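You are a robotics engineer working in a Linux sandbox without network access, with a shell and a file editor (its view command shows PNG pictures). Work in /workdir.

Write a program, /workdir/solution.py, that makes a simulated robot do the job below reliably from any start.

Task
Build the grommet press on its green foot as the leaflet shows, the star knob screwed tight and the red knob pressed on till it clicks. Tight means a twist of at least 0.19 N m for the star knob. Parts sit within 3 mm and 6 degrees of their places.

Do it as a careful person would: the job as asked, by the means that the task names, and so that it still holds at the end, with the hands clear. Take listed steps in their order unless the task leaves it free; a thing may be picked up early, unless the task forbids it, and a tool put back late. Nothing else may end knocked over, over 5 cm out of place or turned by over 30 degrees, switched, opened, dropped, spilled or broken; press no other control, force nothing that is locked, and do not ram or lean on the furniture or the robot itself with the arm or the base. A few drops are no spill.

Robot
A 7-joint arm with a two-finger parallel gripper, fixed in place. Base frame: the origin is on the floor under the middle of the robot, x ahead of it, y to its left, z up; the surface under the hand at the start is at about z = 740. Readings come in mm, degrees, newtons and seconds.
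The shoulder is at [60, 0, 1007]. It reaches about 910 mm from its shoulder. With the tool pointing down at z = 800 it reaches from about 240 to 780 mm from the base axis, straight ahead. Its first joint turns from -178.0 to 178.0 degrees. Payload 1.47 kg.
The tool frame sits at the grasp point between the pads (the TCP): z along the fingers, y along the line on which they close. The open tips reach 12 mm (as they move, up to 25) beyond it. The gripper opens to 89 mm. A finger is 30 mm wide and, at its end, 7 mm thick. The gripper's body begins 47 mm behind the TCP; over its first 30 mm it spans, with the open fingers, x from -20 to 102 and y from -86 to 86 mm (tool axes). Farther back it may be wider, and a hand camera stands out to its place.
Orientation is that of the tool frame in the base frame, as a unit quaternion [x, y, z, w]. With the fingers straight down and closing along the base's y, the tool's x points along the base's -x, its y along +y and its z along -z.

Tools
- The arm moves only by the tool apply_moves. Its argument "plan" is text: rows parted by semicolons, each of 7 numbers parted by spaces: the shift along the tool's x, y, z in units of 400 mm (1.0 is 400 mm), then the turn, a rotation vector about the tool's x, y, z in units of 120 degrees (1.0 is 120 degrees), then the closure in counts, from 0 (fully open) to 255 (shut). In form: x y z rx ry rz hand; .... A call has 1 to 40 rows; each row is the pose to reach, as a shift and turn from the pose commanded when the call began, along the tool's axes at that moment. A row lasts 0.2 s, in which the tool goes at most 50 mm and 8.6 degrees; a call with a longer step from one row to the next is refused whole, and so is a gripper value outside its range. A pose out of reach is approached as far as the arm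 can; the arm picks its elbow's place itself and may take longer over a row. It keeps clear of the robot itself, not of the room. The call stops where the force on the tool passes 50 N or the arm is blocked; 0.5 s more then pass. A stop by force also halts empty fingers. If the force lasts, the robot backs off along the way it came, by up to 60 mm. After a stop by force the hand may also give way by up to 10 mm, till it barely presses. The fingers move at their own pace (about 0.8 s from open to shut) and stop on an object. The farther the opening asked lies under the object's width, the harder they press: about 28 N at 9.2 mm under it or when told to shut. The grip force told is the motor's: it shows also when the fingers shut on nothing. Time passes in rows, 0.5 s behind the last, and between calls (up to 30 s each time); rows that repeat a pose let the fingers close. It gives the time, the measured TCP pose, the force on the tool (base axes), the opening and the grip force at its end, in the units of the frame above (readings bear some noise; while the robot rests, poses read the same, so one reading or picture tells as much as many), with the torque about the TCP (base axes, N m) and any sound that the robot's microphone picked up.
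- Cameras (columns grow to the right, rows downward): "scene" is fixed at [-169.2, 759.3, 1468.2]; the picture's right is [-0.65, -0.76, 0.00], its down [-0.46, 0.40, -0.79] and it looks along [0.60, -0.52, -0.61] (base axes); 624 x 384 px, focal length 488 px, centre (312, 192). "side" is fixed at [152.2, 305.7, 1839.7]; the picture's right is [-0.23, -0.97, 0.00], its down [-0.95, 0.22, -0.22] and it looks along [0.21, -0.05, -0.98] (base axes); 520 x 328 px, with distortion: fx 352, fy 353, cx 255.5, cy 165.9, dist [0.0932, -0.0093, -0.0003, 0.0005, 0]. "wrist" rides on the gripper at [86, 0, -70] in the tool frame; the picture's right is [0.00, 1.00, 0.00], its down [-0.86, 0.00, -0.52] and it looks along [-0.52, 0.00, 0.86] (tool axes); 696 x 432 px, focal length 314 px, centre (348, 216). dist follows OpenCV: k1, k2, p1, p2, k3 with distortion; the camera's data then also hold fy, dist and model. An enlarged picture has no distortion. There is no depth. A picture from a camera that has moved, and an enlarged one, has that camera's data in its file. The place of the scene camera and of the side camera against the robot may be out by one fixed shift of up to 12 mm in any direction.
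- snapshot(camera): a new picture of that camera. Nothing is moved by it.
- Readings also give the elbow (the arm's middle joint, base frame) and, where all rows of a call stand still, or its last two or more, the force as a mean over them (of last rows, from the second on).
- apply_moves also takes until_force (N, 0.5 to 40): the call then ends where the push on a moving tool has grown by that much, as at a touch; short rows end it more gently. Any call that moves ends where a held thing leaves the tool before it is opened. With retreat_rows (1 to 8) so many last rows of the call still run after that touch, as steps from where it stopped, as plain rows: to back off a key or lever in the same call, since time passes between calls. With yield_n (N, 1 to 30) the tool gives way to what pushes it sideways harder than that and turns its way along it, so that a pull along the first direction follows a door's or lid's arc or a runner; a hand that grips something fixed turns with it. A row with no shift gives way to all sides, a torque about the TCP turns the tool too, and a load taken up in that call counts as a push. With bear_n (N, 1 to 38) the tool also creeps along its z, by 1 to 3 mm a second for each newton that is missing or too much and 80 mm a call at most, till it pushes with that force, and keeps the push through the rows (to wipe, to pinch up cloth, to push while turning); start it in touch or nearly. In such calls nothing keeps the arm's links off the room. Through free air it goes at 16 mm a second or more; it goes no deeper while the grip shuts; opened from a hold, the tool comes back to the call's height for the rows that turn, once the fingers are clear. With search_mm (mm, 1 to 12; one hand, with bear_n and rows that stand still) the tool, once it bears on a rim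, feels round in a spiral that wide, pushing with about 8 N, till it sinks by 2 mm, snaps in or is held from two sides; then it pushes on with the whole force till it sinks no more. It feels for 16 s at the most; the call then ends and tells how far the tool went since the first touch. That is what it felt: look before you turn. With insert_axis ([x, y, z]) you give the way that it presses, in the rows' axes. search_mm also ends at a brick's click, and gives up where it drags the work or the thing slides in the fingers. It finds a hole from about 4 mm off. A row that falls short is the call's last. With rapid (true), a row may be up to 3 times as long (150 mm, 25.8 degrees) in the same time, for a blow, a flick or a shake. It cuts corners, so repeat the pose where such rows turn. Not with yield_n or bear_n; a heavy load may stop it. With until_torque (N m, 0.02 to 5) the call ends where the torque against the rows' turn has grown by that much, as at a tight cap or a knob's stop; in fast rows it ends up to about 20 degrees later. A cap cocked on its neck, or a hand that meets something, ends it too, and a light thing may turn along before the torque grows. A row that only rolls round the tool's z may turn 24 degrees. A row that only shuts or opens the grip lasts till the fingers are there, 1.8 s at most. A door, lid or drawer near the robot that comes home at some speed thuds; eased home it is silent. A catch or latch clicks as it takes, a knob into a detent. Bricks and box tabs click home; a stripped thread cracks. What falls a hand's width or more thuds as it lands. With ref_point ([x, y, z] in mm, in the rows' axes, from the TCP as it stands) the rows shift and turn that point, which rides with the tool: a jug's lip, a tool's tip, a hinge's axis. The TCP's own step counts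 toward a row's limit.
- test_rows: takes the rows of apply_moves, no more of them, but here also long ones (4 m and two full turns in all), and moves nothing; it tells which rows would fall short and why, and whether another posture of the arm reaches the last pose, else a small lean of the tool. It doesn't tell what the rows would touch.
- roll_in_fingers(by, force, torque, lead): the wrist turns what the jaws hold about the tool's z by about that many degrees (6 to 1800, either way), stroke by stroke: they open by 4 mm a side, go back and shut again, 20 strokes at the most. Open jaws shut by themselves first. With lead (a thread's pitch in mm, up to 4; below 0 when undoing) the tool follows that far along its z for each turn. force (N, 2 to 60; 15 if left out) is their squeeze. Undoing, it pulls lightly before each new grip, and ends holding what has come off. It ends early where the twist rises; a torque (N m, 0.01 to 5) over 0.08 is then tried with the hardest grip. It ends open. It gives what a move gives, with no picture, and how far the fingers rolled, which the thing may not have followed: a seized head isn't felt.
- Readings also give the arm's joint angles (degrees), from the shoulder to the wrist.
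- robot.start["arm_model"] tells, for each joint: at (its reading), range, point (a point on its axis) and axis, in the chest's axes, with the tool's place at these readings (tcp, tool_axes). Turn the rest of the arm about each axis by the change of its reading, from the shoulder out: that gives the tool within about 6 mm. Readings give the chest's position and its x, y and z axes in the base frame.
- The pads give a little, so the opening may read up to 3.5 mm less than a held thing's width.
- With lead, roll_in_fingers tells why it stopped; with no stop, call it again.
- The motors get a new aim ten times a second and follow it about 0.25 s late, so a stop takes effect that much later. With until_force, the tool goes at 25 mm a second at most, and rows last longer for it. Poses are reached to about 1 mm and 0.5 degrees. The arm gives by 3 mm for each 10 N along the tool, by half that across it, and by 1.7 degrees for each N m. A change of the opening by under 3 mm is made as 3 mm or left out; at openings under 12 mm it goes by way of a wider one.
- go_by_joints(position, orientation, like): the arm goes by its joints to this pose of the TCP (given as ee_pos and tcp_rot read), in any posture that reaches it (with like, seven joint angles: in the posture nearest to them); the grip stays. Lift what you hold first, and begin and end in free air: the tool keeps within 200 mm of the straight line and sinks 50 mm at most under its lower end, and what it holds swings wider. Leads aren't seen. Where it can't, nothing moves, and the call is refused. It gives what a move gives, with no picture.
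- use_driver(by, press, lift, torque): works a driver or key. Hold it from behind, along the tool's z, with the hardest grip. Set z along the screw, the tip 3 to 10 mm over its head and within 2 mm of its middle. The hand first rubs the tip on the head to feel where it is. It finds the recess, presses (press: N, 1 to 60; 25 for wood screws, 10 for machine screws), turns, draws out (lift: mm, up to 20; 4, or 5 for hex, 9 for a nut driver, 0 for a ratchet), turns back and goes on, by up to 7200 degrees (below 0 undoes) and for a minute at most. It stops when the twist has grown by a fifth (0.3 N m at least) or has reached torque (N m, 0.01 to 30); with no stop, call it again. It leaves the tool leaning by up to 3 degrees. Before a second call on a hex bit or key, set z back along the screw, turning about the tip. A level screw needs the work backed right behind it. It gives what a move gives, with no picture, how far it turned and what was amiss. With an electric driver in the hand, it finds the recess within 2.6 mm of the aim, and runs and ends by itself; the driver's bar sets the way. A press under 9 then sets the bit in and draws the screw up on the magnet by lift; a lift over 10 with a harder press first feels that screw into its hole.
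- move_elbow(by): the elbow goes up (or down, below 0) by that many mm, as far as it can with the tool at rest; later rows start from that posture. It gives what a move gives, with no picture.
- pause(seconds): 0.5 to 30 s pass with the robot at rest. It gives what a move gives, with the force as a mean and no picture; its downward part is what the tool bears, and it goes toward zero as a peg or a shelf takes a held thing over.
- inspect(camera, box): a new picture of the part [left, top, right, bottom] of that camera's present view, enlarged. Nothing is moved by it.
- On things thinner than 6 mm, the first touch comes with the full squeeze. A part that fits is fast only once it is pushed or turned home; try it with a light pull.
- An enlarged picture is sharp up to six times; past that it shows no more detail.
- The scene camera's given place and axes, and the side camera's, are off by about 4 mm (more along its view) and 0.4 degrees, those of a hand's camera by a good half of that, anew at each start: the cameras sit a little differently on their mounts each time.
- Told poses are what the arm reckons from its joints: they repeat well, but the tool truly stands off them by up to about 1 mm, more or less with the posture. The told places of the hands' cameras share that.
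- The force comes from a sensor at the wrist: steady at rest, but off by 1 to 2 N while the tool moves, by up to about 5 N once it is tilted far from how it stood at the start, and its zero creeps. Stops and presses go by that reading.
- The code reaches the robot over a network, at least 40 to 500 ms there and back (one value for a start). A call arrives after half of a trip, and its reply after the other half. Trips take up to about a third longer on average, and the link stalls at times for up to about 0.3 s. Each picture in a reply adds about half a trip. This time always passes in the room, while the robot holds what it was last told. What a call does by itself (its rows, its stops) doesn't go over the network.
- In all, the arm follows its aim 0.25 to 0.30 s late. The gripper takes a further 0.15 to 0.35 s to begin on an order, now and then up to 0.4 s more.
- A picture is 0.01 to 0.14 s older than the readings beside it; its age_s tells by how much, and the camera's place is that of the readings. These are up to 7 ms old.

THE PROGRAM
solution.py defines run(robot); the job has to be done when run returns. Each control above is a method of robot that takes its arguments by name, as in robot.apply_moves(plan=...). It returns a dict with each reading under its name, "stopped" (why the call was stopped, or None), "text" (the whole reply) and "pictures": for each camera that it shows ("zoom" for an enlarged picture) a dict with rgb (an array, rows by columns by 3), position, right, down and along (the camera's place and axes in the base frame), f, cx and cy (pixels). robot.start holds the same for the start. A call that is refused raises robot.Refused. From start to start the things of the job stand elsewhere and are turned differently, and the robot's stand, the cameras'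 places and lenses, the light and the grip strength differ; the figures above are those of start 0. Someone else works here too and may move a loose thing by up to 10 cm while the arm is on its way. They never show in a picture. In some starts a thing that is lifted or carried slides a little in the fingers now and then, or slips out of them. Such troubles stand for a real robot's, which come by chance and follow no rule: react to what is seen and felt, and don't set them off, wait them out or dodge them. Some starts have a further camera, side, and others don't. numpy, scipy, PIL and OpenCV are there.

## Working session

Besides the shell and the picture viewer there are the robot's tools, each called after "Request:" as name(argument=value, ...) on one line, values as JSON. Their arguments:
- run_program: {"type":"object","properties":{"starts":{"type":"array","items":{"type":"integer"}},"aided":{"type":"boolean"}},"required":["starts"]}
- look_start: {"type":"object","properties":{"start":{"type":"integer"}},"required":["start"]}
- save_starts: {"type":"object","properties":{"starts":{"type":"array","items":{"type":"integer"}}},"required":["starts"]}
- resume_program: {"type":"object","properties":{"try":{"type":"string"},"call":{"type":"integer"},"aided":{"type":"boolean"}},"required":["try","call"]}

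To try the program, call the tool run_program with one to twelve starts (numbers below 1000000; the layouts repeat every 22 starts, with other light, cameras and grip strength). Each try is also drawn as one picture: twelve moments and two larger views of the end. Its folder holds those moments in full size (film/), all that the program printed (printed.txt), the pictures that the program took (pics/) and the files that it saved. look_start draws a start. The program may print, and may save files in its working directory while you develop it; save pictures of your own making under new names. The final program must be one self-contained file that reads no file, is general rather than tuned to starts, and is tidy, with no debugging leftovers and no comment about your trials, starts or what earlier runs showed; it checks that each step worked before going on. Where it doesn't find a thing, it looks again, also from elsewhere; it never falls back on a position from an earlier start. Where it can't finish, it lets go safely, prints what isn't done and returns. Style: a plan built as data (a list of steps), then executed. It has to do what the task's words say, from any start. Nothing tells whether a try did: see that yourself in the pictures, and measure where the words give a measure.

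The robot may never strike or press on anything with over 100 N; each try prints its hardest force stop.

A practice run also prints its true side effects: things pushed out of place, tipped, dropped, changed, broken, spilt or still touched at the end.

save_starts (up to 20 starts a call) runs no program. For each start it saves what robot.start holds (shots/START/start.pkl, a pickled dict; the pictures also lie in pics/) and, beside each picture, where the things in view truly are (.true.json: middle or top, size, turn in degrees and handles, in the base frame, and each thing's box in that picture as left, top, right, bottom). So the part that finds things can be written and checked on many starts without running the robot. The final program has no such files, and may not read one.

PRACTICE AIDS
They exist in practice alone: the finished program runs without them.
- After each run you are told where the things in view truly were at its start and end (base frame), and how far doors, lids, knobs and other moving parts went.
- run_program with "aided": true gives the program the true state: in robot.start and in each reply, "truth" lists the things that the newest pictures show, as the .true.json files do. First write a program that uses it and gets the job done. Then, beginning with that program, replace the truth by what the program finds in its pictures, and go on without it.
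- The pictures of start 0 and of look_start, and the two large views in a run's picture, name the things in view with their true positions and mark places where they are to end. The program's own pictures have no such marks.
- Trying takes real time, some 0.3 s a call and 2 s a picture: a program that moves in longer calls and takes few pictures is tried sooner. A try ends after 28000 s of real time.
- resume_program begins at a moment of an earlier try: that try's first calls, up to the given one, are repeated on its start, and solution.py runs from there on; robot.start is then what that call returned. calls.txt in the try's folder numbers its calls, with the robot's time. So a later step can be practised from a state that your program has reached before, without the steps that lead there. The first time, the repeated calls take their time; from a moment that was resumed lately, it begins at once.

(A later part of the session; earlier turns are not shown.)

```bash
cd /workdir/dev; cat src/50_bench.py src/55_planner.py
```

```text
# ---------------------------------------------------------------- looking with the hand's camera

class Eye:
    """The camera on the hand."""

    def __init__(self, arm):
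        self.arm, self.mount = arm, np.eye(4)
        self.whole = View(arm.robot.snapshot(camera="wrist")["pictures"]["wrist"])
        self.seat = inverse(arm.pose) @ self.whole.told

    def look(self, point=None, radius=None):
        """A picture of all it sees, or enlarged to this radius round a point; the fingers are left out."""
        if point is None:
            picture = self.arm.robot.snapshot(camera="wrist")["pictures"]["wrist"]
        else:
            self.whole.pose = self.arm.pose @ self.seat @ self.mount
            size = np.array(self.whole.free.shape[::-1])
            half = np.clip(radius * self.whole.scale(point) / size[1], 1 / 12, 1 / 2) * size
            middle = np.clip(self.whole.project(point), half, size - half)
            box = [int(round(value)) for value in (*(middle - half), *(middle + half))]
            picture = self.arm.robot.inspect(camera="wrist", box=box)["pictures"]["zoom"]
        view = View(picture, self.mount)
        view.cover(Hand(self.arm.opening), self.arm.pose)
        return view

    def station(self, at, facing):
        """A tool pose in reach that puts the camera about there, facing about that way."""
        roll = np.clip(wrap(facing + 180 - self.arm.bearing(at)), -155, 155)
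        pose = tool_pose(at, roll + self.arm.bearing(at))
        return self.arm.within_reach(shifted(pose, at - apply(pose, self.seat[:3, 3])), 25)


class Bench:
    """Knows where the things stand."""

    # Camera places over the foot: along it, behind it, and the way to face (0 is towards its back).
    STATIONS = ((90, -40, 90), (150, -200, -35), (-150, -200, 35), (-90, -40, -90))
    OVERHEAD = TABLE + 410
    # The table top's middle and half sizes, in the frame of the site.
    TOP = (48, 0), (258, 548)

    def __init__(self, arm, eye):
        self.arm, self.eye = arm, eye
        self.poses, self.surveys = {}, 0

    def go_high(self, pose):
        """Goes to a pose over everything that stands on the table."""
        here = self.arm.pose
        up = self.arm.within_reach(raised(here, max(0, min(pose[2, 3], TABLE + 300) - here[2, 3])))
        self.arm.move(up)
        self.arm.move(*self.arm.sweep(self.arm.pose, pose))

    def find_foot(self):
        """Finds the foot from afar, then goes over it and tells it from its picture in the leaflet."""
        ahead = np.append(520 * unit(self.arm.pose[:2, 3]), TABLE)
        views = [self.eye.look(), View(self.arm.robot.snapshot(camera="scene")["pictures"]["scene"])]
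        guesses = [guess for some in (views, views[:1], views[1:])
                   for guess in Chart(some, ahead, 560).guesses(FOOT, FOOT.resting((0, 0, 0)), 180, 2)]
        for _, guess in sorted(guesses, key=lambda guess: -guess[0]):
            middle = apply(guess, FOOT.middle)
            self.go_high(self.eye.station(np.append(middle[:2] * 0.75, self.OVERHEAD), self.arm.bearing(middle)))
            view = self.eye.look()
            for _, near in Chart([view], middle, 200).guesses(FOOT, FOOT.resting((0, 0, 0)), 180, 2):
                close = self.eye.look(apply(near, FOOT.middle), 110)
                ways = [nudged(FOOT, near, turn=(0, 0, turn)) for turn in (0, 180)]
                ways = [refine(FOOT, search(FOOT, pose, [close], (8, 8, 0, 0, 0, 7), 1.5), [close], (2, 2, 3, 0, 0, 2),
                               (3, 2, 1.2, 0.8)) for pose in ways]
                scores = [edge_score(FOOT, pose, [close], 0.4) for pose in ways]
                note("foot", scores)
                if max(scores) > 0.55:
                    best = ways[np.argmax(scores)]
                    return standing(*best[:2, 3], yaw_of(best))
        raise Trouble("the foot wasn't found")

    def calibrate(self, foot):
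        """Views the foot from four sides, and fits its place together with the camera's mount."""
        views, seen = [], []
        middle = apply(foot, FOOT.middle)
        side = np.sign(self.arm.roll(self.arm.pose))
        for roll, height in ((135, 235), (45, 200), (-45, 235), (-135, 200)):
            self.go_high(tool_pose((*middle[:2], TABLE + height), side * roll + self.arm.bearing(middle)))
            views.append(self.eye.look(middle + 15 * UP, 70))
            pose = search(FOOT, foot, views[-1:], (9, 9, 0, 0, 0, 0), 1.0)
            seen.append(refine(FOOT, pose, views[-1:], (3, 3, 4, 0, 0, 2), (2.5, 2, 1.5, 1, 0.6, 0.4)))
        foot = standing(*np.mean(seen, axis=0)[:2, 3], yaw_of(np.mean(seen, axis=0)))
        shift = np.mean([(foot - pose)[:3, 3] @ view.pose[:3, :3] for view, pose in zip(views, seen)], axis=0)
        for view in views:
            view.pose = view.pose @ frame(shift)
        foot = refine(FOOT, foot, views, (1, 1, 0, 0, 0, 1), mount_spread=(1, 1, 1, 0.15, 0.15, 0.15))
        note("calibrate", foot[:3, 3], yaw_of(foot), [edge_score(FOOT, foot, [view], 0.25) for view in views])
        if edge_score(FOOT, foot, views, 0.25) < 0.35:
            raise Trouble("the foot's edges didn't fit")
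        self.poses[FOOT], self.eye.mount = foot, inverse(views[0].told) @ views[0].pose

    @property
    def site(self):
        """The frame under the foot's middle whose x points to the foot's back, away from the robot."""
        foot = self.poses[FOOT]
        middle = apply(foot, FOOT.middle)
        return standing(*middle[:2], yaw_of(foot) + 90 * np.sign(foot[:3, 1] @ (middle - self.arm.shoulder)))

    def overviews(self):
        """A chart from four places over the table, which differ from one time to the next."""
        spread, swing = ((1, 0), (1.5, 20), (0.6, -20))[self.surveys % 3]
        stations = [self.eye.station(apply(self.site, (behind, spread * along, self.OVERHEAD - TABLE)),
                                     yaw_of(self.site) + facing + swing * np.sign(along))
                    for along, behind, facing in self.STATIONS]
        views = []
        for pose in sorted(stations, key=lambda pose: -self.arm.roll(pose) * np.sign(self.arm.roll(self.arm.pose))):
            self.go_high(pose)
            views.append(self.eye.look())
        self.surveys += 1
        return Chart(views, self.site[:3, 3], 620)

    def viewpoints(self, point):
        """Two tool poses from which the camera sees a point from different sides."""
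        hand, points, options = Hand(self.arm.opening), self.points(), []
        for roll, extra in product(span(150, 30), (0, 80)):
            facing, height = self.arm.bearing(point) + roll + 180, max(TABLE + 305 - point[2], 200) + extra
            pose = self.eye.station(apply(frame(point, (0, 0, facing)), (-0.55 * height, 0, height)), facing)
            sight = unit(apply(pose, self.eye.seat[:3, 3]) - point)
            along = (points - point) @ sight
            aside = np.linalg.norm(points - point - along[:, None] * sight, axis=1)[along > 25].min(initial=40)
            if hand.clearance(pose, points) > 25 and apply(inverse(self.site), pose[:3, 3])[0] < 170:
                options.append((aside - height / 20 - abs(roll - self.arm.roll(self.arm.pose)) / 40, roll, pose))
        options.sort(key=lambda option: -option[0])
        others = [option for option in options if 80 < abs(wrap(option[1] - options[0][1])) < 160]
        return [option[2] for option in options[:1] + others[:1]]

    def inside(self, points, margin=0.0):
        """Which of the points lie over the table top, or no farther than the margin beyond it."""
        return (np.abs(apply(inverse(self.site), points)[..., :2] - self.TOP[0]) < np.add(self.TOP[1], margin)).all(-1)

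    def free_of_walls(self, points):
        """Whether the points keep off the wall behind the table and off what stands beside it."""
        near = apply(inverse(self.site), points)
        return near[:, 0].max() < 295 and np.abs(near[:, 1]).max() < 680

    def on_table(self, points):
        """Which of the points lie where a loose thing can be."""
        leaflet = apply(inverse(self.poses[LEAFLET]), points)
        return self.inside(points, 12) & ~((np.abs(leaflet[..., 0]) < 210) & (leaflet[..., 1] > 0))

    def spot(self, chart, shape, turns, on_foot=False):
        """The places where the chart may show a thing, apart from all that is known."""
        steel = shape.tint == "steel"
        known = [(FITTINGS if other is FOOT and on_foot else other, pose) for other, pose in self.poses.items()
                 if steel or other is not LEAFLET]
        chart.leave_out(known, chart.cells[self.inside(chart.cells)][::7] if steel else None)
        return chart.finds(shape, turns, self.on_table)

    def survey(self):
        """Finds the leaflet, and the things as they stand at first; what it misses is looked for when it's needed."""
        chart = self.overviews()
        self.poses[LEAFLET] = chart.leaflet(self.site)
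        for shape in (HOLDER, PALM, HEAD, RISER, STAR, SPRING):
            places = self.spot(chart, shape, [(0, 0, 0)])
            if places and shape is HOLDER:
                places = sorted(HOLDER.twins(places[0]), key=lambda pose: -chart.likeness(DIE, pose @ POCKETS[DIE])
                                - edge_score(RAM, pose @ POCKETS[RAM], chart.views, 0.8))
                self.poses.update({part: places[0] @ pocket for part, pocket in POCKETS.items()})
            if places:
                self.poses[shape] = places[0]

    def take_stock(self, parts, socket):
        """Looks over the table again for the first of these parts, and for the others if they have moved.

        `socket` is the first part's seat with its depth. Gives the chart that it has made.
        """
        self.poses.pop(parts[0], None)
        chart = self.overviews()
        for shape in (HOLDER, *parts):
            if shape in self.poses and edge_score(shape, self.poses[shape], chart.views, 0.8) < 0.3:
                note("gone", shape.name, edge_score(shape, self.poses[shape], chart.views, 0.8))
                del self.poses[shape]
        if HOLDER not in self.poses:
            self.poses.update(zip([HOLDER], self.spot(chart, HOLDER, [(0, 0, 0)])))
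        for part in sorted(parts, key=lambda part: part.tint == "steel"):
            if part not in self.poses:
                sockets = [socket] if part is parts[0] else []
                if part in POCKETS and HOLDER in self.poses:
                    sockets += [(pose @ POCKETS[part], 12) for pose in HOLDER.twins(self.poses[HOLDER])]
                self.locate(part, chart, sockets)
        return chart

    def sightings(self, part, chart, sockets):
        """Looks closely at one place after the other where a part may be, and gives its best pose there with the views."""
        for seat, depth in sockets:
            views = self.look_round(part, apply(raised(seat, depth / 2), part.middle), depth / 2 + 8)
            yield perched(part, seat, depth, views), views
        for on_foot, count in ((False, 2), (True, 1)):
            for pose in self.spot(chart, part, RESTS[part], on_foot)[:count]:
                middle = apply(pose, part.middle)
                grounds = [0] + [height for shape, height in ((FOOT, 16), (HOLDER, 36)) if shape in self.poses
                                 and shape.depth(apply(inverse(self.poses[shape]), (*middle[:2], TABLE + 7))) > -5]
                views = self.look_round(part, middle, 25)
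                yield settled(part, views, middle, grounds), views

    def locate(self, part, chart, sockets):
        """Takes the first clear sighting of a part, or else the best fair one."""
        best, found = 0.37, {}
        for pose, views in self.sightings(part, chart, sockets):
            score = certainty(part, pose, views)
            note("sighting", part.name, apply(pose, part.middle), "tilt", tilt_of(pose), "score", score, [keep(view, (part, pose)) for view in views])
            if score > best:
                best, found = score, {part: pose}
            if best > 0.47:
                break
        self.poses.update(found)

    def points(self, *but):
        """Points on everything that stands on the table, but these things."""
        return np.vstack([apply(pose, shape.skin) for shape, pose in self.poses.items() if shape not in but])

    def look_at(self, shape, point, radius):
        """A close picture round a point, set up for fitting this thing."""
        view = self.eye.look(point, radius)
        view.others = [(other, pose) for other, pose in self.poses.items() if other is not shape
                       and np.linalg.norm(apply(pose, other.skin) - point, axis=1).min() < 60]
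        return view

    def look_closely(self, shape, pose, margin):
        return self.look_at(shape, apply(pose, shape.middle), shape.radius + margin)

    def look_round(self, part, point, margin):
        """Close pictures round a point from two sides."""
        views = []
        for pose in self.viewpoints(point):
            self.go_high(pose)
            views.append(self.look_at(part, point, part.radius + margin))
        return views


# ---------------------------------------------------------------- planning grasps and ways

# Where a part is to go: the poses to choose from, the height that the fingers must stay above,
# how far the tool may lean there, and what a degree of that costs.
Goal = namedtuple("Goal", "poses floor lean fuss")
# The part's pose, the tool's pose in the part's frame, the part's width, and the opening to come with.
Grasp = namedtuple("Grasp", "merit pose hold width opening")


def bite_limit(pose, width, floor):
    """How far the fingertips may go on from this pose before a corner of theirs comes down to the floor."""
    return (pose[2, 3] - Hand.PAD * abs(pose[2, 0]) - (width / 2 + 16) * abs(pose[2, 1]) - floor) / -pose[2, 2]


def lean_of(pose):
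    return 180 - tilt_of(pose)


def rise_over(part, pose, tool):
    """How far over this tool pose the fingertips are well above the part."""
    return apply(pose, part.corners)[:, 2].max() + 22 - apply(tool, [(x, 0, 25) for x in (-15, 15)])[:, 2].min()


def frees(part, pose, hold, hand):
    """Whether the open hand can rise from its hold without brushing the part."""
    tool, skin = pose @ hold, apply(pose, part.skin)
    return all(hand.clearance(raised(tool, by), skin, 3) > 2 for by in np.arange(0, rise_over(part, pose, tool), 12))


class Planner:
    """Chooses grasps and ways that keep the hand clear of what stands on the table."""

    ROOMY, BITE, STEEPEST, NO_WAY = 16.0, 12.0, 61.0, -30.0

    def __init__(self, arm, bench):
        self.arm, self.bench = arm, bench

    def room(self, pose, hand, points, rise):
        """The merit of coming straight down to a tool pose: mostly the gap that it leaves to the points."""
        slack, roll = min(self.arm.slack(pose), self.arm.slack(raised(pose, rise))), abs(self.arm.roll(pose))
        corners = apply(pose, hand.corners)
        if (slack < 4 or roll > self.arm.ROLL_LIMIT or lean_of(pose) > self.STEEPEST + 1
                or corners[:, 2].min() < TABLE + 1 or not self.bench.free_of_walls(corners)):
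            return -99.0
        points = points[points[:, 2] > corners[:, 2].min() - 0.5]
        gap = min(hand.clearance(raised(pose, by), points, self.ROOMY) for by in np.linspace(0, rise, int(rise / 25) + 2))
        return gap - 4 * ramp(slack, 15, 4) - 6 * ramp(roll, 140, 172) - roll / 200 - 60 * (gap < 1.4)

    def near(self, part, pose):
        points = self.bench.points(part)
        return points[np.linalg.norm(points[:, :2] - pose[:2, 3], axis=1) < 330]

    def parking(self, part, turn):
        """A goal at a free spot within easy reach, for a part that is to rest turned so."""
        spots = apply(self.bench.site, grid(np.arange(-130, 101, 23), span(450, 25), [0]))
        points = self.bench.points(part)[::3, :2]
        space = np.array([np.linalg.norm(points - spot[:2], axis=1).min() for spot in spots]) - part.radius
        reach = np.linalg.norm((spots - self.arm.shoulder)[:, :2], axis=1)
        far = np.linalg.norm((spots - self.bench.poses[part][:3, 3])[:, :2], axis=1)
        edge = ramp(apply(inverse(self.bench.site), spots)[:, 0], -60, -130)
        spot = spots[np.argmax(np.minimum(space, 110) - 150 * ramp(abs(reach - 460), 70, 200) - far / 12 - 15 * edge)]
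        poses = [standing(*spot[:2], yaw) @ part.resting(turn) for yaw in range(0, 360, 30)]
        if tilt_of(poses[0]) > 5:
            poses = sorted(poses, key=lambda pose: -self.onward(part, pose))[:5]
        return Goal(poses, TABLE + 1.8, self.STEEPEST, 0.05)

    def onward(self, part, pose):
        """The room that a lying part leaves for the leaning grasp that will stand it up."""
        top = unit(pose[:3, 2] * [1, 1, 0])
        tool = tool_pose(apply(pose, part.middle) + 15 * top + 25 * UP, np.degrees(np.arctan2(-top[1], -top[0])), 55 * np.cross(UP, top))
        return self.room(tool, Hand(60), self.near(part, pose), 50)

    def destination(self, part, goal, hold, opening):
        """The goal's pose that leaves the hand most room, with its merit."""
        hand, points = Hand(opening), self.near(part, goal.poses[0])
        return max(((self.room(pose @ hold, hand, points, 75), pose) for pose in goal.poses), key=lambda option: option[0])

    def holds(self, part, grips, goal):
        """The holds that suit the part both where it lies and at its goal, as grasps with their own merits."""
        points, found = self.bench.points(part), {}
        leans = [frame(turn=(0, lean, 0)) for lean in span(60, 5)]
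        offsets = [frame((offset, 0, 0)) for offset in span(12, 3)]
        for grip, pose, side in product(grips, part.twins(self.bench.poses[part]), (1, -1)):
            middle, across = apply(pose, grip.at), side * pose[:3, :3] @ grip.axis
            if abs(across[2]) > 0.4 or abs(goal.poses[0][2, :3] @ grip.axis) > 0.2:
                continue
            down = unit(across[2] * across - UP)
            upright = frame(middle)
            upright[:3, :3] = np.column_stack([np.cross(across, down), across, down])
            under = points[(np.linalg.norm(points[:, :2] - middle[:2], axis=1) < 20) & (points[:, 2] < middle[2] - 3), 2]
            ground, carry = under.max(initial=TABLE) + 1.8, goal.poses[0] @ inverse(pose)
            lever = np.hypot(*(middle - apply(pose, part.middle))[:2])
            for lean in leans:
                first, last = lean_of(upright @ lean), lean_of(carry @ upright @ lean)
                if first > self.STEEPEST or last > goal.lean:
                    continue
                for offset in offsets:
                    here, aside = upright @ lean @ offset, abs(offset[0, 3])
                    bite = min(self.BITE, bite_limit(here, grip.width, ground), bite_limit(carry @ here, grip.width, goal.floor))
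                    if bite >= 2 and (aside <= (first + last) / 5):
                        tool = here @ frame((0, 0, bite - Hand.tip(grip.width)))
                        merit = (1.5 * min(bite, 6) - aside / 4 - max(0, aside - 8) - 20 * abs(across[2])
                                 - lever / 6 - first / 20 - goal.fuss * last)
                        found[(np.round(tool, 1) + 0).tobytes()] = Grasp(merit, pose, inverse(pose) @ tool, grip.width, None)
        return sorted(found.values(), key=lambda grasp: -grasp.merit)

    def grasp(self, part, grips, goal):
        """The grasp that leaves the hand most room both where the part lies and where it goes; None if none does."""
        points, best = self.near(part, self.bench.poses[part]), Grasp(self.NO_WAY, *[None] * 4)
        hands, rooms = {grip.width + extra: Hand(grip.width + extra) for grip in grips for extra in (1.5, 8, 18)}, {}
        for grasp in self.holds(part, grips, goal):
            if grasp.merit + 1.1 * self.ROOMY <= best.merit:
                break
            tool = grasp.pose @ grasp.hold
            for opening, cost in ((grasp.width + 18, 0), (grasp.width + 8, 5)):
                here = self.room(tool, hands[opening], points, rise_over(part, grasp.pose, tool))
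                if grasp.merit - cost + here + (here + self.ROOMY) / 20 <= best.merit:
                    continue
                key = opening, (np.round(grasp.hold, 1) + 0).tobytes()
                if key not in rooms:
                    clear = (hands[grasp.width + 1.5].clearance(grasp.hold, part.skin) > 0.2
                             and all(frees(part, pose, grasp.hold, hands[opening]) for pose in (grasp.pose, goal.poses[0])))
                    rooms[key] = self.destination(part, goal, grasp.hold, min(opening, grasp.width + 12))[0] if clear else -99.0
                merit = grasp.merit - cost + min(here, rooms[key]) + (here + rooms[key]) / 20
                if merit > best.merit:
                    best = grasp._replace(merit=merit, opening=opening)
        note("grasp", part.name, *(["none"] if best.pose is None else [best.merit, "roll", self.arm.roll(best.pose @ best.hold), "lean", lean_of(best.pose @ best.hold), lean_of(goal.poses[0] @ best.hold), "to tilt", tilt_of(goal.poses[0]), "hold", best.hold[:3, 3], "width", best.width, best.opening, "slack", self.arm.slack(best.pose @ best.hold)]))
        return None if best.pose is None else best

    def clear_height(self, pose, hand, load, points):
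        """The lowest height of the tool at which the hand and its load pass well clear of everything."""
        lowest = apply(pose, np.vstack([hand.corners, load]))[:, 2].min()
        for height in pose[2, 3] + TABLE - lowest + np.arange(22, 400, 12):
            there = raised(pose, height - pose[2, 3])
            hit = False
            if len(load):
                box = apply(inverse(there), points)
                hit = ((box > load.min(0) - 18) & (box < load.max(0) + 18)).all(1).any()
            if not hit and hand.clearance(there, points, 18.0) >= 18:
                break
        return height

    def way(self, goal, part=None, hold=None):
        """Poses up, across and down to a goal. A part is carried no higher than it takes to pass over what's on the way."""
        hand, points = Hand(self.arm.opening), self.bench.points(part)
        load = np.zeros((0, 3)) if part is None else apply(inverse(hold), part.corners)
        poses = [self.arm.pose] + self.arm.sweep(self.arm.pose, goal)
        heights = np.array([self.clear_height(pose, hand, load, points) for pose in poses])
        if part is None:
            heights[:] = max(heights.max(), TABLE + 160, min(poses[0][2, 3], goal[2, 3]))
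        else:
            foot = apply(self.bench.poses[FOOT], FOOT.skin)[:, :2]
            for index, pose in enumerate(poses):
                if np.linalg.norm(foot - apply(pose @ inverse(hold), part.middle)[:2], axis=1).min() < 45:
                    heights[index] = max(heights[index], goal[2, 3])
        way = []
        for index in range(1, len(poses)):
            height = heights[max(index - 2, 0):index + 2].max()
            for pose in poses[index - 1:index + 1]:
                pose = self.arm.within_reach(raised(pose, height - pose[2, 3]), 3)
                if not way or np.abs(pose - way[-1]).max() > 1e-3:
                    way.append(pose)
        return way + [goal]
```

```bash
cd /workdir/dev; cat src/60_build.py; cat ed.py show.py tools.py
```

```text
# ---------------------------------------------------------------- handling parts

class Handler:
    """Picks parts up, carries them and puts them down."""

    def __init__(self, robot):
        self.arm = Arm(robot)
        self.bench = Bench(self.arm, Eye(self.arm))
        self.planner = Planner(self.arm, self.bench)
        self.poses = self.bench.poses
        self.part = self.grasp = None

    @property
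    def hold(self):
        return self.grasp.hold

    @property
    def held(self):
        """The pose of the part in the hand."""
        return self.arm.pose @ inverse(self.hold)

    @property
    def loose(self):
        """The opening that lets the part go."""
        return min(self.grasp.opening, self.grasp.width + 12)

    def travel(self, goal):
        if self.part is None:
            self.arm.move(*self.planner.way(goal), step=45.0)
        else:
            self.arm.move(*self.planner.way(goal, self.part, self.hold), step=25.0)

    def measure(self, part, reach):
        """Corrects the pose of a resting part from a close picture."""
        view = self.bench.look_closely(part, self.poses[part], reach + 5)
        pose = slid(part, self.poses[part], [view], reach)
        score = edge_score(part, pose, [view])
        note("measure", part.name, pose[:3, 3], yaw_of(pose), "moved", (pose - self.poses[part])[:3, 3], "score", score, keep(view, (part, pose)))
        if score < 0.35:
            raise Trouble(f"the {part.name} isn't where it was seen")
        self.poses[part] = pose
        return pose

    def take(self, part, grasp):
        """Goes to a part and closes the fingers on it."""
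        arm, rise = self.arm, rise_over(part, grasp.pose, grasp.pose @ grasp.hold)
        self.travel(raised(grasp.pose @ grasp.hold, rise))
        arm.grip(grasp.opening)
        tool = part.twin_like(self.measure(part, 7), grasp.pose) @ grasp.hold
        arm.lower(tool, rise - 9, rise - 18)
        if arm.feel(tool, 5) and arm.pose[2, 3] > tool[2, 3] + 2:
            raise Trouble(f"the fingers met something beside the {part.name}")
        pose = self.measure(part, 2)
        width = arm.grip(0)
        planned = part.twin_like(pose, grasp.pose) @ grasp.hold
        miss = inverse(planned) @ arm.pose
        note("width", width, "miss", miss[:3, 3], turn_of(miss), state(arm))
        if abs(width - grasp.width) > 3:
            raise Trouble(f"the fingers didn't close on the {part.name}")
        hold = inverse(pose) @ planned @ frame(miss[:3, 3] * (X + Z), turn_of(miss) * Y)
        self.part, self.grasp = part, grasp._replace(hold=hold)

    def pick(self, part, grasp):
        self.take(part, grasp)
        standing_in = self.poses[part][2, 3] - TABLE
        if self.arm.feel(raised(self.arm.pose, 8 + (max(0, 36 - standing_in) if part in POCKETS and standing_in > 3 else 0)), 25):
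            raise Trouble(f"the {part.name} didn't come free")

    def check_hold(self):
        """Measures how the part sits in the fingers, where it may have slid down and swung."""
        part, pose, tool = self.part, self.held, self.arm.pose
        view = self.bench.look_closely(part, raised(pose, -3), 10)
        view.others = []
        across = unit(tool[:3, 1] * (X + Y))
        axes = np.column_stack([np.cross(across, UP), across, UP])
        shape = part.about(apply(self.hold, (0, 0, Hand.tip(self.arm.opening) - 6)))
        spread = (0.4, 0.4, 0.7, 0.2, 0.5, 0.5 if part.yaws(pose) else 0)
        swung = search(shape, raised(pose, -8), [view], (9, 0, 12, 0, 50, 0), 1.5, axes)
        found = [fitted(shape, pose, [view], (0, 0.5, 1.5, 0, 0, 0), 0.5, axes, spread),
                 fitted(shape, raised(pose, -6), [view], (0, 0.5, 7, 0, 0, 0), 0.5, axes, spread),
                 fitted(shape, raised(pose, -4), [view], (4, 0, 7, 0, 8, 0), 0.7, axes, spread),
                 fitted(shape, swung, [view], (2, 0.5, 2, 0, 3, 0), 0.6, axes, spread)]
        scores = [edge_score(part, pose, [view]) for pose in found]
        best = found[np.argmax(scores - np.array([0, 0.03, 0.12, 0.15]))]
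        note("in hand", part.name, [np.append((apply(p, shape.middle) - apply(pose, shape.middle)) @ axes, turn_of(p @ inverse(pose)) @ across) for p in found], scores, keep(view, (part, best)))
        if max(scores) > 0.35:
            self.grasp = self.grasp._replace(hold=inverse(best) @ tool)
        if max(scores) <= 0.35 or np.linalg.norm(turn_of(best @ inverse(pose))) > 9:
            raise Trouble(f"the {part.name} sits askew in the fingers")

    def release(self):
        part, pose, opening = self.part, self.held, self.loose
        self.part = self.grasp = None
        self.arm.grip(opening)
        self.arm.feel(raised(self.arm.pose, rise_over(part, pose, self.arm.pose)), 8)

    def put_down(self, goal, checked=True):
        place = self.planner.destination(self.part, goal, self.hold, self.loose)[1]
        self.travel(raised(place @ self.hold, 22))
        if checked:
            self.check_hold()
            self.arm.lower(place @ self.hold, 12, 5)
        touched = self.arm.feel(raised(place @ self.hold, -5), 4, step=2.0)
        note("put down", self.part.name, touched, (self.held - place)[:3, 3], apply(place, self.part.middle), state(self.arm))
        self.poses[self.part] = place
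        self.release()

    def relay(self, part):
        """Takes a part to a free spot, and turns it as near to upright as one grasp allows."""
        for turn in RESTS[part]:
            goal = self.planner.parking(part, turn)
            grasp = self.planner.grasp(part, GRIPS[part], goal)
            if grasp:
                self.pick(part, grasp)
                return self.put_down(goal)
        raise Trouble(f"there's no room to take the {part.name}")

    def stand_back(self):
        """Takes the empty hand up, clear of everything."""
        arm = self.arm
        if arm.pose[2, 3] < TABLE + 215:
            arm.feel(arm.within_reach(raised(arm.pose, 30), 0), 12)
            self.travel(arm.within_reach(tool_pose((*arm.pose[:2, 3], TABLE + 230), yaw_and_lean(arm.pose)[0])))
        arm.untwist()

    def let_go(self):
        """Puts down whatever the hand still holds, and stands back."""
        arm = self.arm
        try:
            if self.part is not None and arm.grip(0) > 6 and not arm.feel(raised(arm.pose, 20), 25):
                self.poses[self.part] = self.held
                goal = self.planner.parking(self.part, (0, 0, 0))
                if self.planner.destination(self.part, goal, self.hold, self.loose)[0] < 0:
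                    goal = self.planner.parking(self.part, turn_of(self.held))
                self.put_down(goal, checked=False)
        except Trouble as trouble:
            print(f"While putting a part down: {trouble}.")
        self.part = self.grasp = None
        if arm.closure == 255 and arm.opening > 6:
            arm.grip(arm.opening + 10)
        self.stand_back()
        arm.grip(Hand.WIDEST)


# ---------------------------------------------------------------- building

# `at`: the part's place on the thing that takes it; `depth`: how far it slides in; `left`: how much of that is left
# to `finish`; `push`: the force to slide it with; `floor`: how far down the seated part the fingers may reach;
# `lean`: how far the tool may lean meanwhile.
Step = namedtuple("Step", "part onto at depth left push floor lean finish")


class Builder(Handler):
    """Fits the parts, step by step."""

    HOVER, SEATED = 24.0, 2.5

    def __init__(self, robot):
        super().__init__(robot)
        self.done = 0

    def seat(self, step):
        seat = self.poses[step.onto] @ frame(step.at)
        return Goal(step.part.twins(seat), seat[2, 3] + step.floor, step.lean, 0.5)

    def check_target(self, step, seat):
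        """The seat, corrected by a picture of the thing that takes the part."""
        onto, pose = step.onto.about((0, 0, 17)), self.poses[step.onto]
        self.poses[self.part] = self.held
        view = self.bench.look_at(step.onto, seat[:3, 3] + min(step.depth, 60) * UP, 70 if step.onto is FOOT else 50)
        view.cover(self.part, self.held)
        found = refine(onto, pose, [view], (0.7, 0.7, 0.4, 0, 0, 0.5 if onto.period else 0), (1.8, 1.2, 0.8, 0.5, 0.35, 0.25))
        score = edge_score(onto, found, [view])
        note("target", onto.name, (found @ inverse(pose) @ seat - seat)[:3, 3], yaw_of(found) - yaw_of(pose), score, keep(view, (onto, found)))
        return found @ inverse(pose) @ seat if score > 0.35 else seat

    def bring(self, step):
        """Carries the part over its seat and lines it up there; gives the seat."""
        seat = self.planner.destination(step.part, self.seat(step), self.hold, self.loose)[1]
        self.travel(raised(seat @ self.hold, step.depth + self.HOVER))
        self.check_hold()
        seat = self.check_target(step, seat)
        self.arm.lower(seat @ self.hold, step.depth + 14, step.depth + 5)
        return seat

    def insert(self, step, seat):
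        """Slides the part down to its seat, feeling round for the way where it catches on a rim."""
        arm, aim = self.arm, raised(seat @ self.hold, step.left - 4)
        for _ in range(5):
            before = arm.pose[2, 3]
            arm.feel(aim, step.push)
            note("inserted", (inverse(seat) @ self.held)[:3, 3], turn_of(inverse(seat) @ self.held), state(arm), (arm.reading["stopped"] or "")[:40], arm.reading.get("heard"))
            if (self.held - seat)[2, 3] < step.left + self.SEATED:
                return
            if before - arm.pose[2, 3] < 2:
                arm.grope()
                note("groped", (inverse(seat) @ self.held)[:3, 3], arm.reading["stopped"])
            aim = raised(arm.pose, aim[2, 3] - arm.pose[2, 3])
        raise Trouble(f"the {step.part.name} didn't go on")

    def screw(self, step):
        """Turns the star knob down its thread until it is tight."""
        if self.part is None:
            grasp = self.planner.grasp(STAR, GRIPS[STAR][:1], self.seat(step))
            if grasp is None:
                raise Trouble("there's no room to turn the star knob")
            self.take(STAR, grasp)
        for _ in range(5):
            stopped = self.arm.call("roll_in_fingers", by=1440, force=20, torque=0.3, lead=1.5)
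            note("screw", state(self.arm), extra(self.arm.reading))
            if stopped:
                break
        self.release()
        if "torque asked for" not in (stopped or ""):
            raise Trouble("the star knob didn't come tight")

    def click(self, step):
        """Presses on the red knob with the shut fingertips until it snaps."""
        arm = self.arm
        if self.part is not None:
            self.release()
        top = apply(self.poses[PALM], (0, 0, PALM.height + Hand.tip(0)))
        pressing = tool_pose(top, yaw_and_lean(arm.pose)[0] if abs(arm.roll(arm.pose)) < 60 else arm.bearing(top))
        self.travel(raised(pressing, 25))
        arm.grip(0)
        arm.lower(pressing, 12, 6)
        for force in (28, 34, 40, 40):
            if "snap" not in arm.heard:
                arm.feel(raised(arm.pose, -38), force, step=1.0)
                note("click", force, (arm.pose - pressing)[:3, 3], state(arm), arm.reading.get("heard"), (arm.reading["stopped"] or "")[:40])
        arm.move(raised(pressing, 25))
        arm.grip(60)
        if "snap" not in arm.heard:
            raise Trouble("the red knob didn't click")

    def check_seat(self, step):
        """Makes sure from a picture that the part sits where it should."""
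        part = step.part
        seat = part.twin_like(self.seat(step).poses[0], self.poses[part])
        view = self.bench.look_closely(part, seat, 12)
        pose = perched(part, seat, 10, [view])
        score = edge_score(part, pose, [view])
        note("seated", part.name, (inverse(seat) @ pose)[:3, 3], turn_of(inverse(seat) @ pose), score, keep(view, (part, pose)))
        if score < 0.35 or not self.is_on(step, pose, 0):
            raise Trouble(f"the {part.name} isn't on its seat")
        self.poses[part] = seat @ frame(turn=turn_of(inverse(seat) @ pose) * Z)

    def is_on(self, step, pose, short):
        """Whether a part at this pose is on its seat, or short of it by no more than so much."""
        gap = inverse(step.part.twin_like(self.seat(step).poses[0], pose)) @ pose
        return np.hypot(*gap[:2, 3]) < 2.5 and -4.5 < gap[2, 3] < short + 3.2 and np.linalg.norm(turn_of(gap)) < 5

    def advance(self, step):
        """Fits a part, or else moves it to where it can be taken for fitting; tells whether it is fitted."""
        part = step.part
        if part not in self.poses:
            raise Trouble(f"the {part.name} wasn't found")
        if not self.is_placed(step):
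            self.arm.heard = ""
            grasp = self.planner.grasp(part, GRIPS[part][:1], self.seat(step))
            if grasp is None:
                self.relay(part)
                return False
            self.pick(part, grasp)
            seat = self.bring(step)
            self.insert(step, seat)
            self.poses[part] = seat
            if not step.finish:
                self.release()
        elif not step.finish:
            return True
        if step.finish:
            step.finish(self, step)
        self.check_seat(step)
        return True

    def is_placed(self, step):
        return step.part in self.poses and self.is_on(step, self.poses[step.part], step.left)

    def recover(self, plan):
        """Frees the hand and finds the parts again; goes a step back if the last one was knocked off a shallow seat."""
        step, last = plan[self.done], plan[self.done - 1]
        self.let_go()
        chart = self.bench.take_stock([later.part for later in plan[self.done:]], (self.seat(step).poses[0], step.depth))
        if self.done and last.depth < 10 and not self.is_placed(step):
            self.poses.pop(last.part)
            self.done -= 1
            self.bench.locate(last.part, chart, [(self.seat(last).poses[0], last.depth)])

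    def build(self, plan):
        """Works through the steps until all are done or one has had too many tries."""
        tries, lost = [0] * len(plan), False
        while self.done < len(plan) and tries[self.done] < 14:
            tries[self.done] += 1
            try:
                if FOOT not in self.poses:
                    self.bench.calibrate(self.bench.find_foot())
                    self.arm.untwist()
                if LEAFLET not in self.poses:
                    self.bench.survey()
                elif lost:
                    self.recover(plan)
                lost, step = False, plan[self.done]
                self.stand_back()
                note("==", step.part.name, state(self.arm))
                if self.advance(step):
                    print(f"The {step.part.name} is fitted.")
                    self.done += 1
            except Trouble as trouble:
                print(f"Trouble: {trouble}.")
                note("TROUBLE", trouble, state(self.arm))
                lost = True


PLAN = (Step(DIE, FOOT, (THROAT, 0, 18), depth=14, left=0, push=16, floor=15.8, lean=12, finish=None),
        Step(RISER, FOOT, (0, 0, 16), depth=114, left=0, push=14, floor=48, lean=3, finish=None),
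        Step(HEAD, FOOT, (0, 0, 80), depth=50, left=0, push=12, floor=6, lean=12, finish=None),
        Step(STAR, FOOT, (0, 0, 114), depth=16, left=9, push=10, floor=6, lean=3, finish=Builder.screw),
        Step(SPRING, HEAD, (THROAT, 0, 34), depth=5, left=0, push=6, floor=8, lean=22, finish=None),
        Step(RAM, HEAD, (THROAT, 0, -18), depth=82, left=0, push=10, floor=60, lean=22, finish=None),
        Step(PALM, RAM, (0, 0, 87.5), depth=14.5, left=2, push=4, floor=4, lean=22, finish=Builder.click))
def sub(f,a,b):
    import glob
    f=glob.glob(f'/workdir/dev/src/{f}*.py')[0] if f.isdigit() else f
    s=open(f).read(); assert s.count(a)==1,(f,a,s.count(a)); open(f,'w').write(s.replace(a,b))
from tools import *
S=load(50)
names={s.name:s for s in vars(S).values() if isinstance(s,S.Shape)}
ims=[]; todo=[]
for a in sys.argv[1:]:
    if '_start' in a: run=a
    else: todo.append((run,int(a)))
for run,k in todo:
    d=pickle.load(open(f'/workdir/runs/{run}/kept{k:03d}.pkl','rb')); v=unpack(S,d['view'])
    im=draw(v,[(names[n],p) for n,p in d['items']]); cv2.putText(im,f'{run[4:]} k{k}',(5,25),0,0.8,(0,255,255),2); ims.append(im)
n=len(ims); sheet(ims,1 if n<2 else 2 if n<=6 else 3 if n<=12 else 4,'/workdir/tmp/a.png',None if n<=6 else (464,288) if n<=12 else (348,216))
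import sys, glob, pickle, types, numpy as np, cv2
def load(upto=99):
    m=types.ModuleType('S'); src=''.join(open(f).read() for f in sorted(glob.glob('/workdir/dev/src/*.py')) if int(f.split('/')[-1][:2])<=upto)
    open('/tmp/S_src.py','w').write(src); sys.modules['S']=m
    exec(compile(src,'/tmp/S_src.py','exec'),m.__dict__); return m
def draw(view,items,scale=1.0,cols=((0,255,255),(255,0,255),(255,128,0),(0,255,0),(0,0,255),(255,255,0),(255,255,255)),gamma=0.8):
    im=(255*(view.rgb[:,:,::-1]/255.)**gamma).astype(np.uint8)
    im=cv2.resize(im,None,fx=scale,fy=scale,interpolation=cv2.INTER_CUBIC)
    for i,(sh,pose) in enumerate(items):
        _,px,_=view.edges(sh,pose)
        for u in px: cv2.circle(im,tuple(np.round(((u+.5)*scale-.5)*8).astype(int)),7,cols[i%len(cols)],-1,cv2.LINE_AA,3)
    return im
def sheet(ims,cols,path,size=None):
    if size: ims=[cv2.resize(i,size,interpolation=cv2.INTER_AREA) for i in ims]
    while len(ims)%cols: ims=ims+[np.zeros_like(ims[0])]
    cv2.imwrite(path,np.vstack([np.hstack(ims[i:i+cols]) for i in range(0,len(ims),cols)]))
def unpack(S,d):
    P=d['pose']; v=S.View(dict(rgb=cv2.imdecode(d['png'],1),f=d['f'],cx=d['centre'][0]+.5,cy=d['centre'][1]+.5,position=P[:3,3],right=P[:3,0],down=P[:3,1],along=P[:3,2]))
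    v.free=cv2.imdecode(d['free'],0); return v
```

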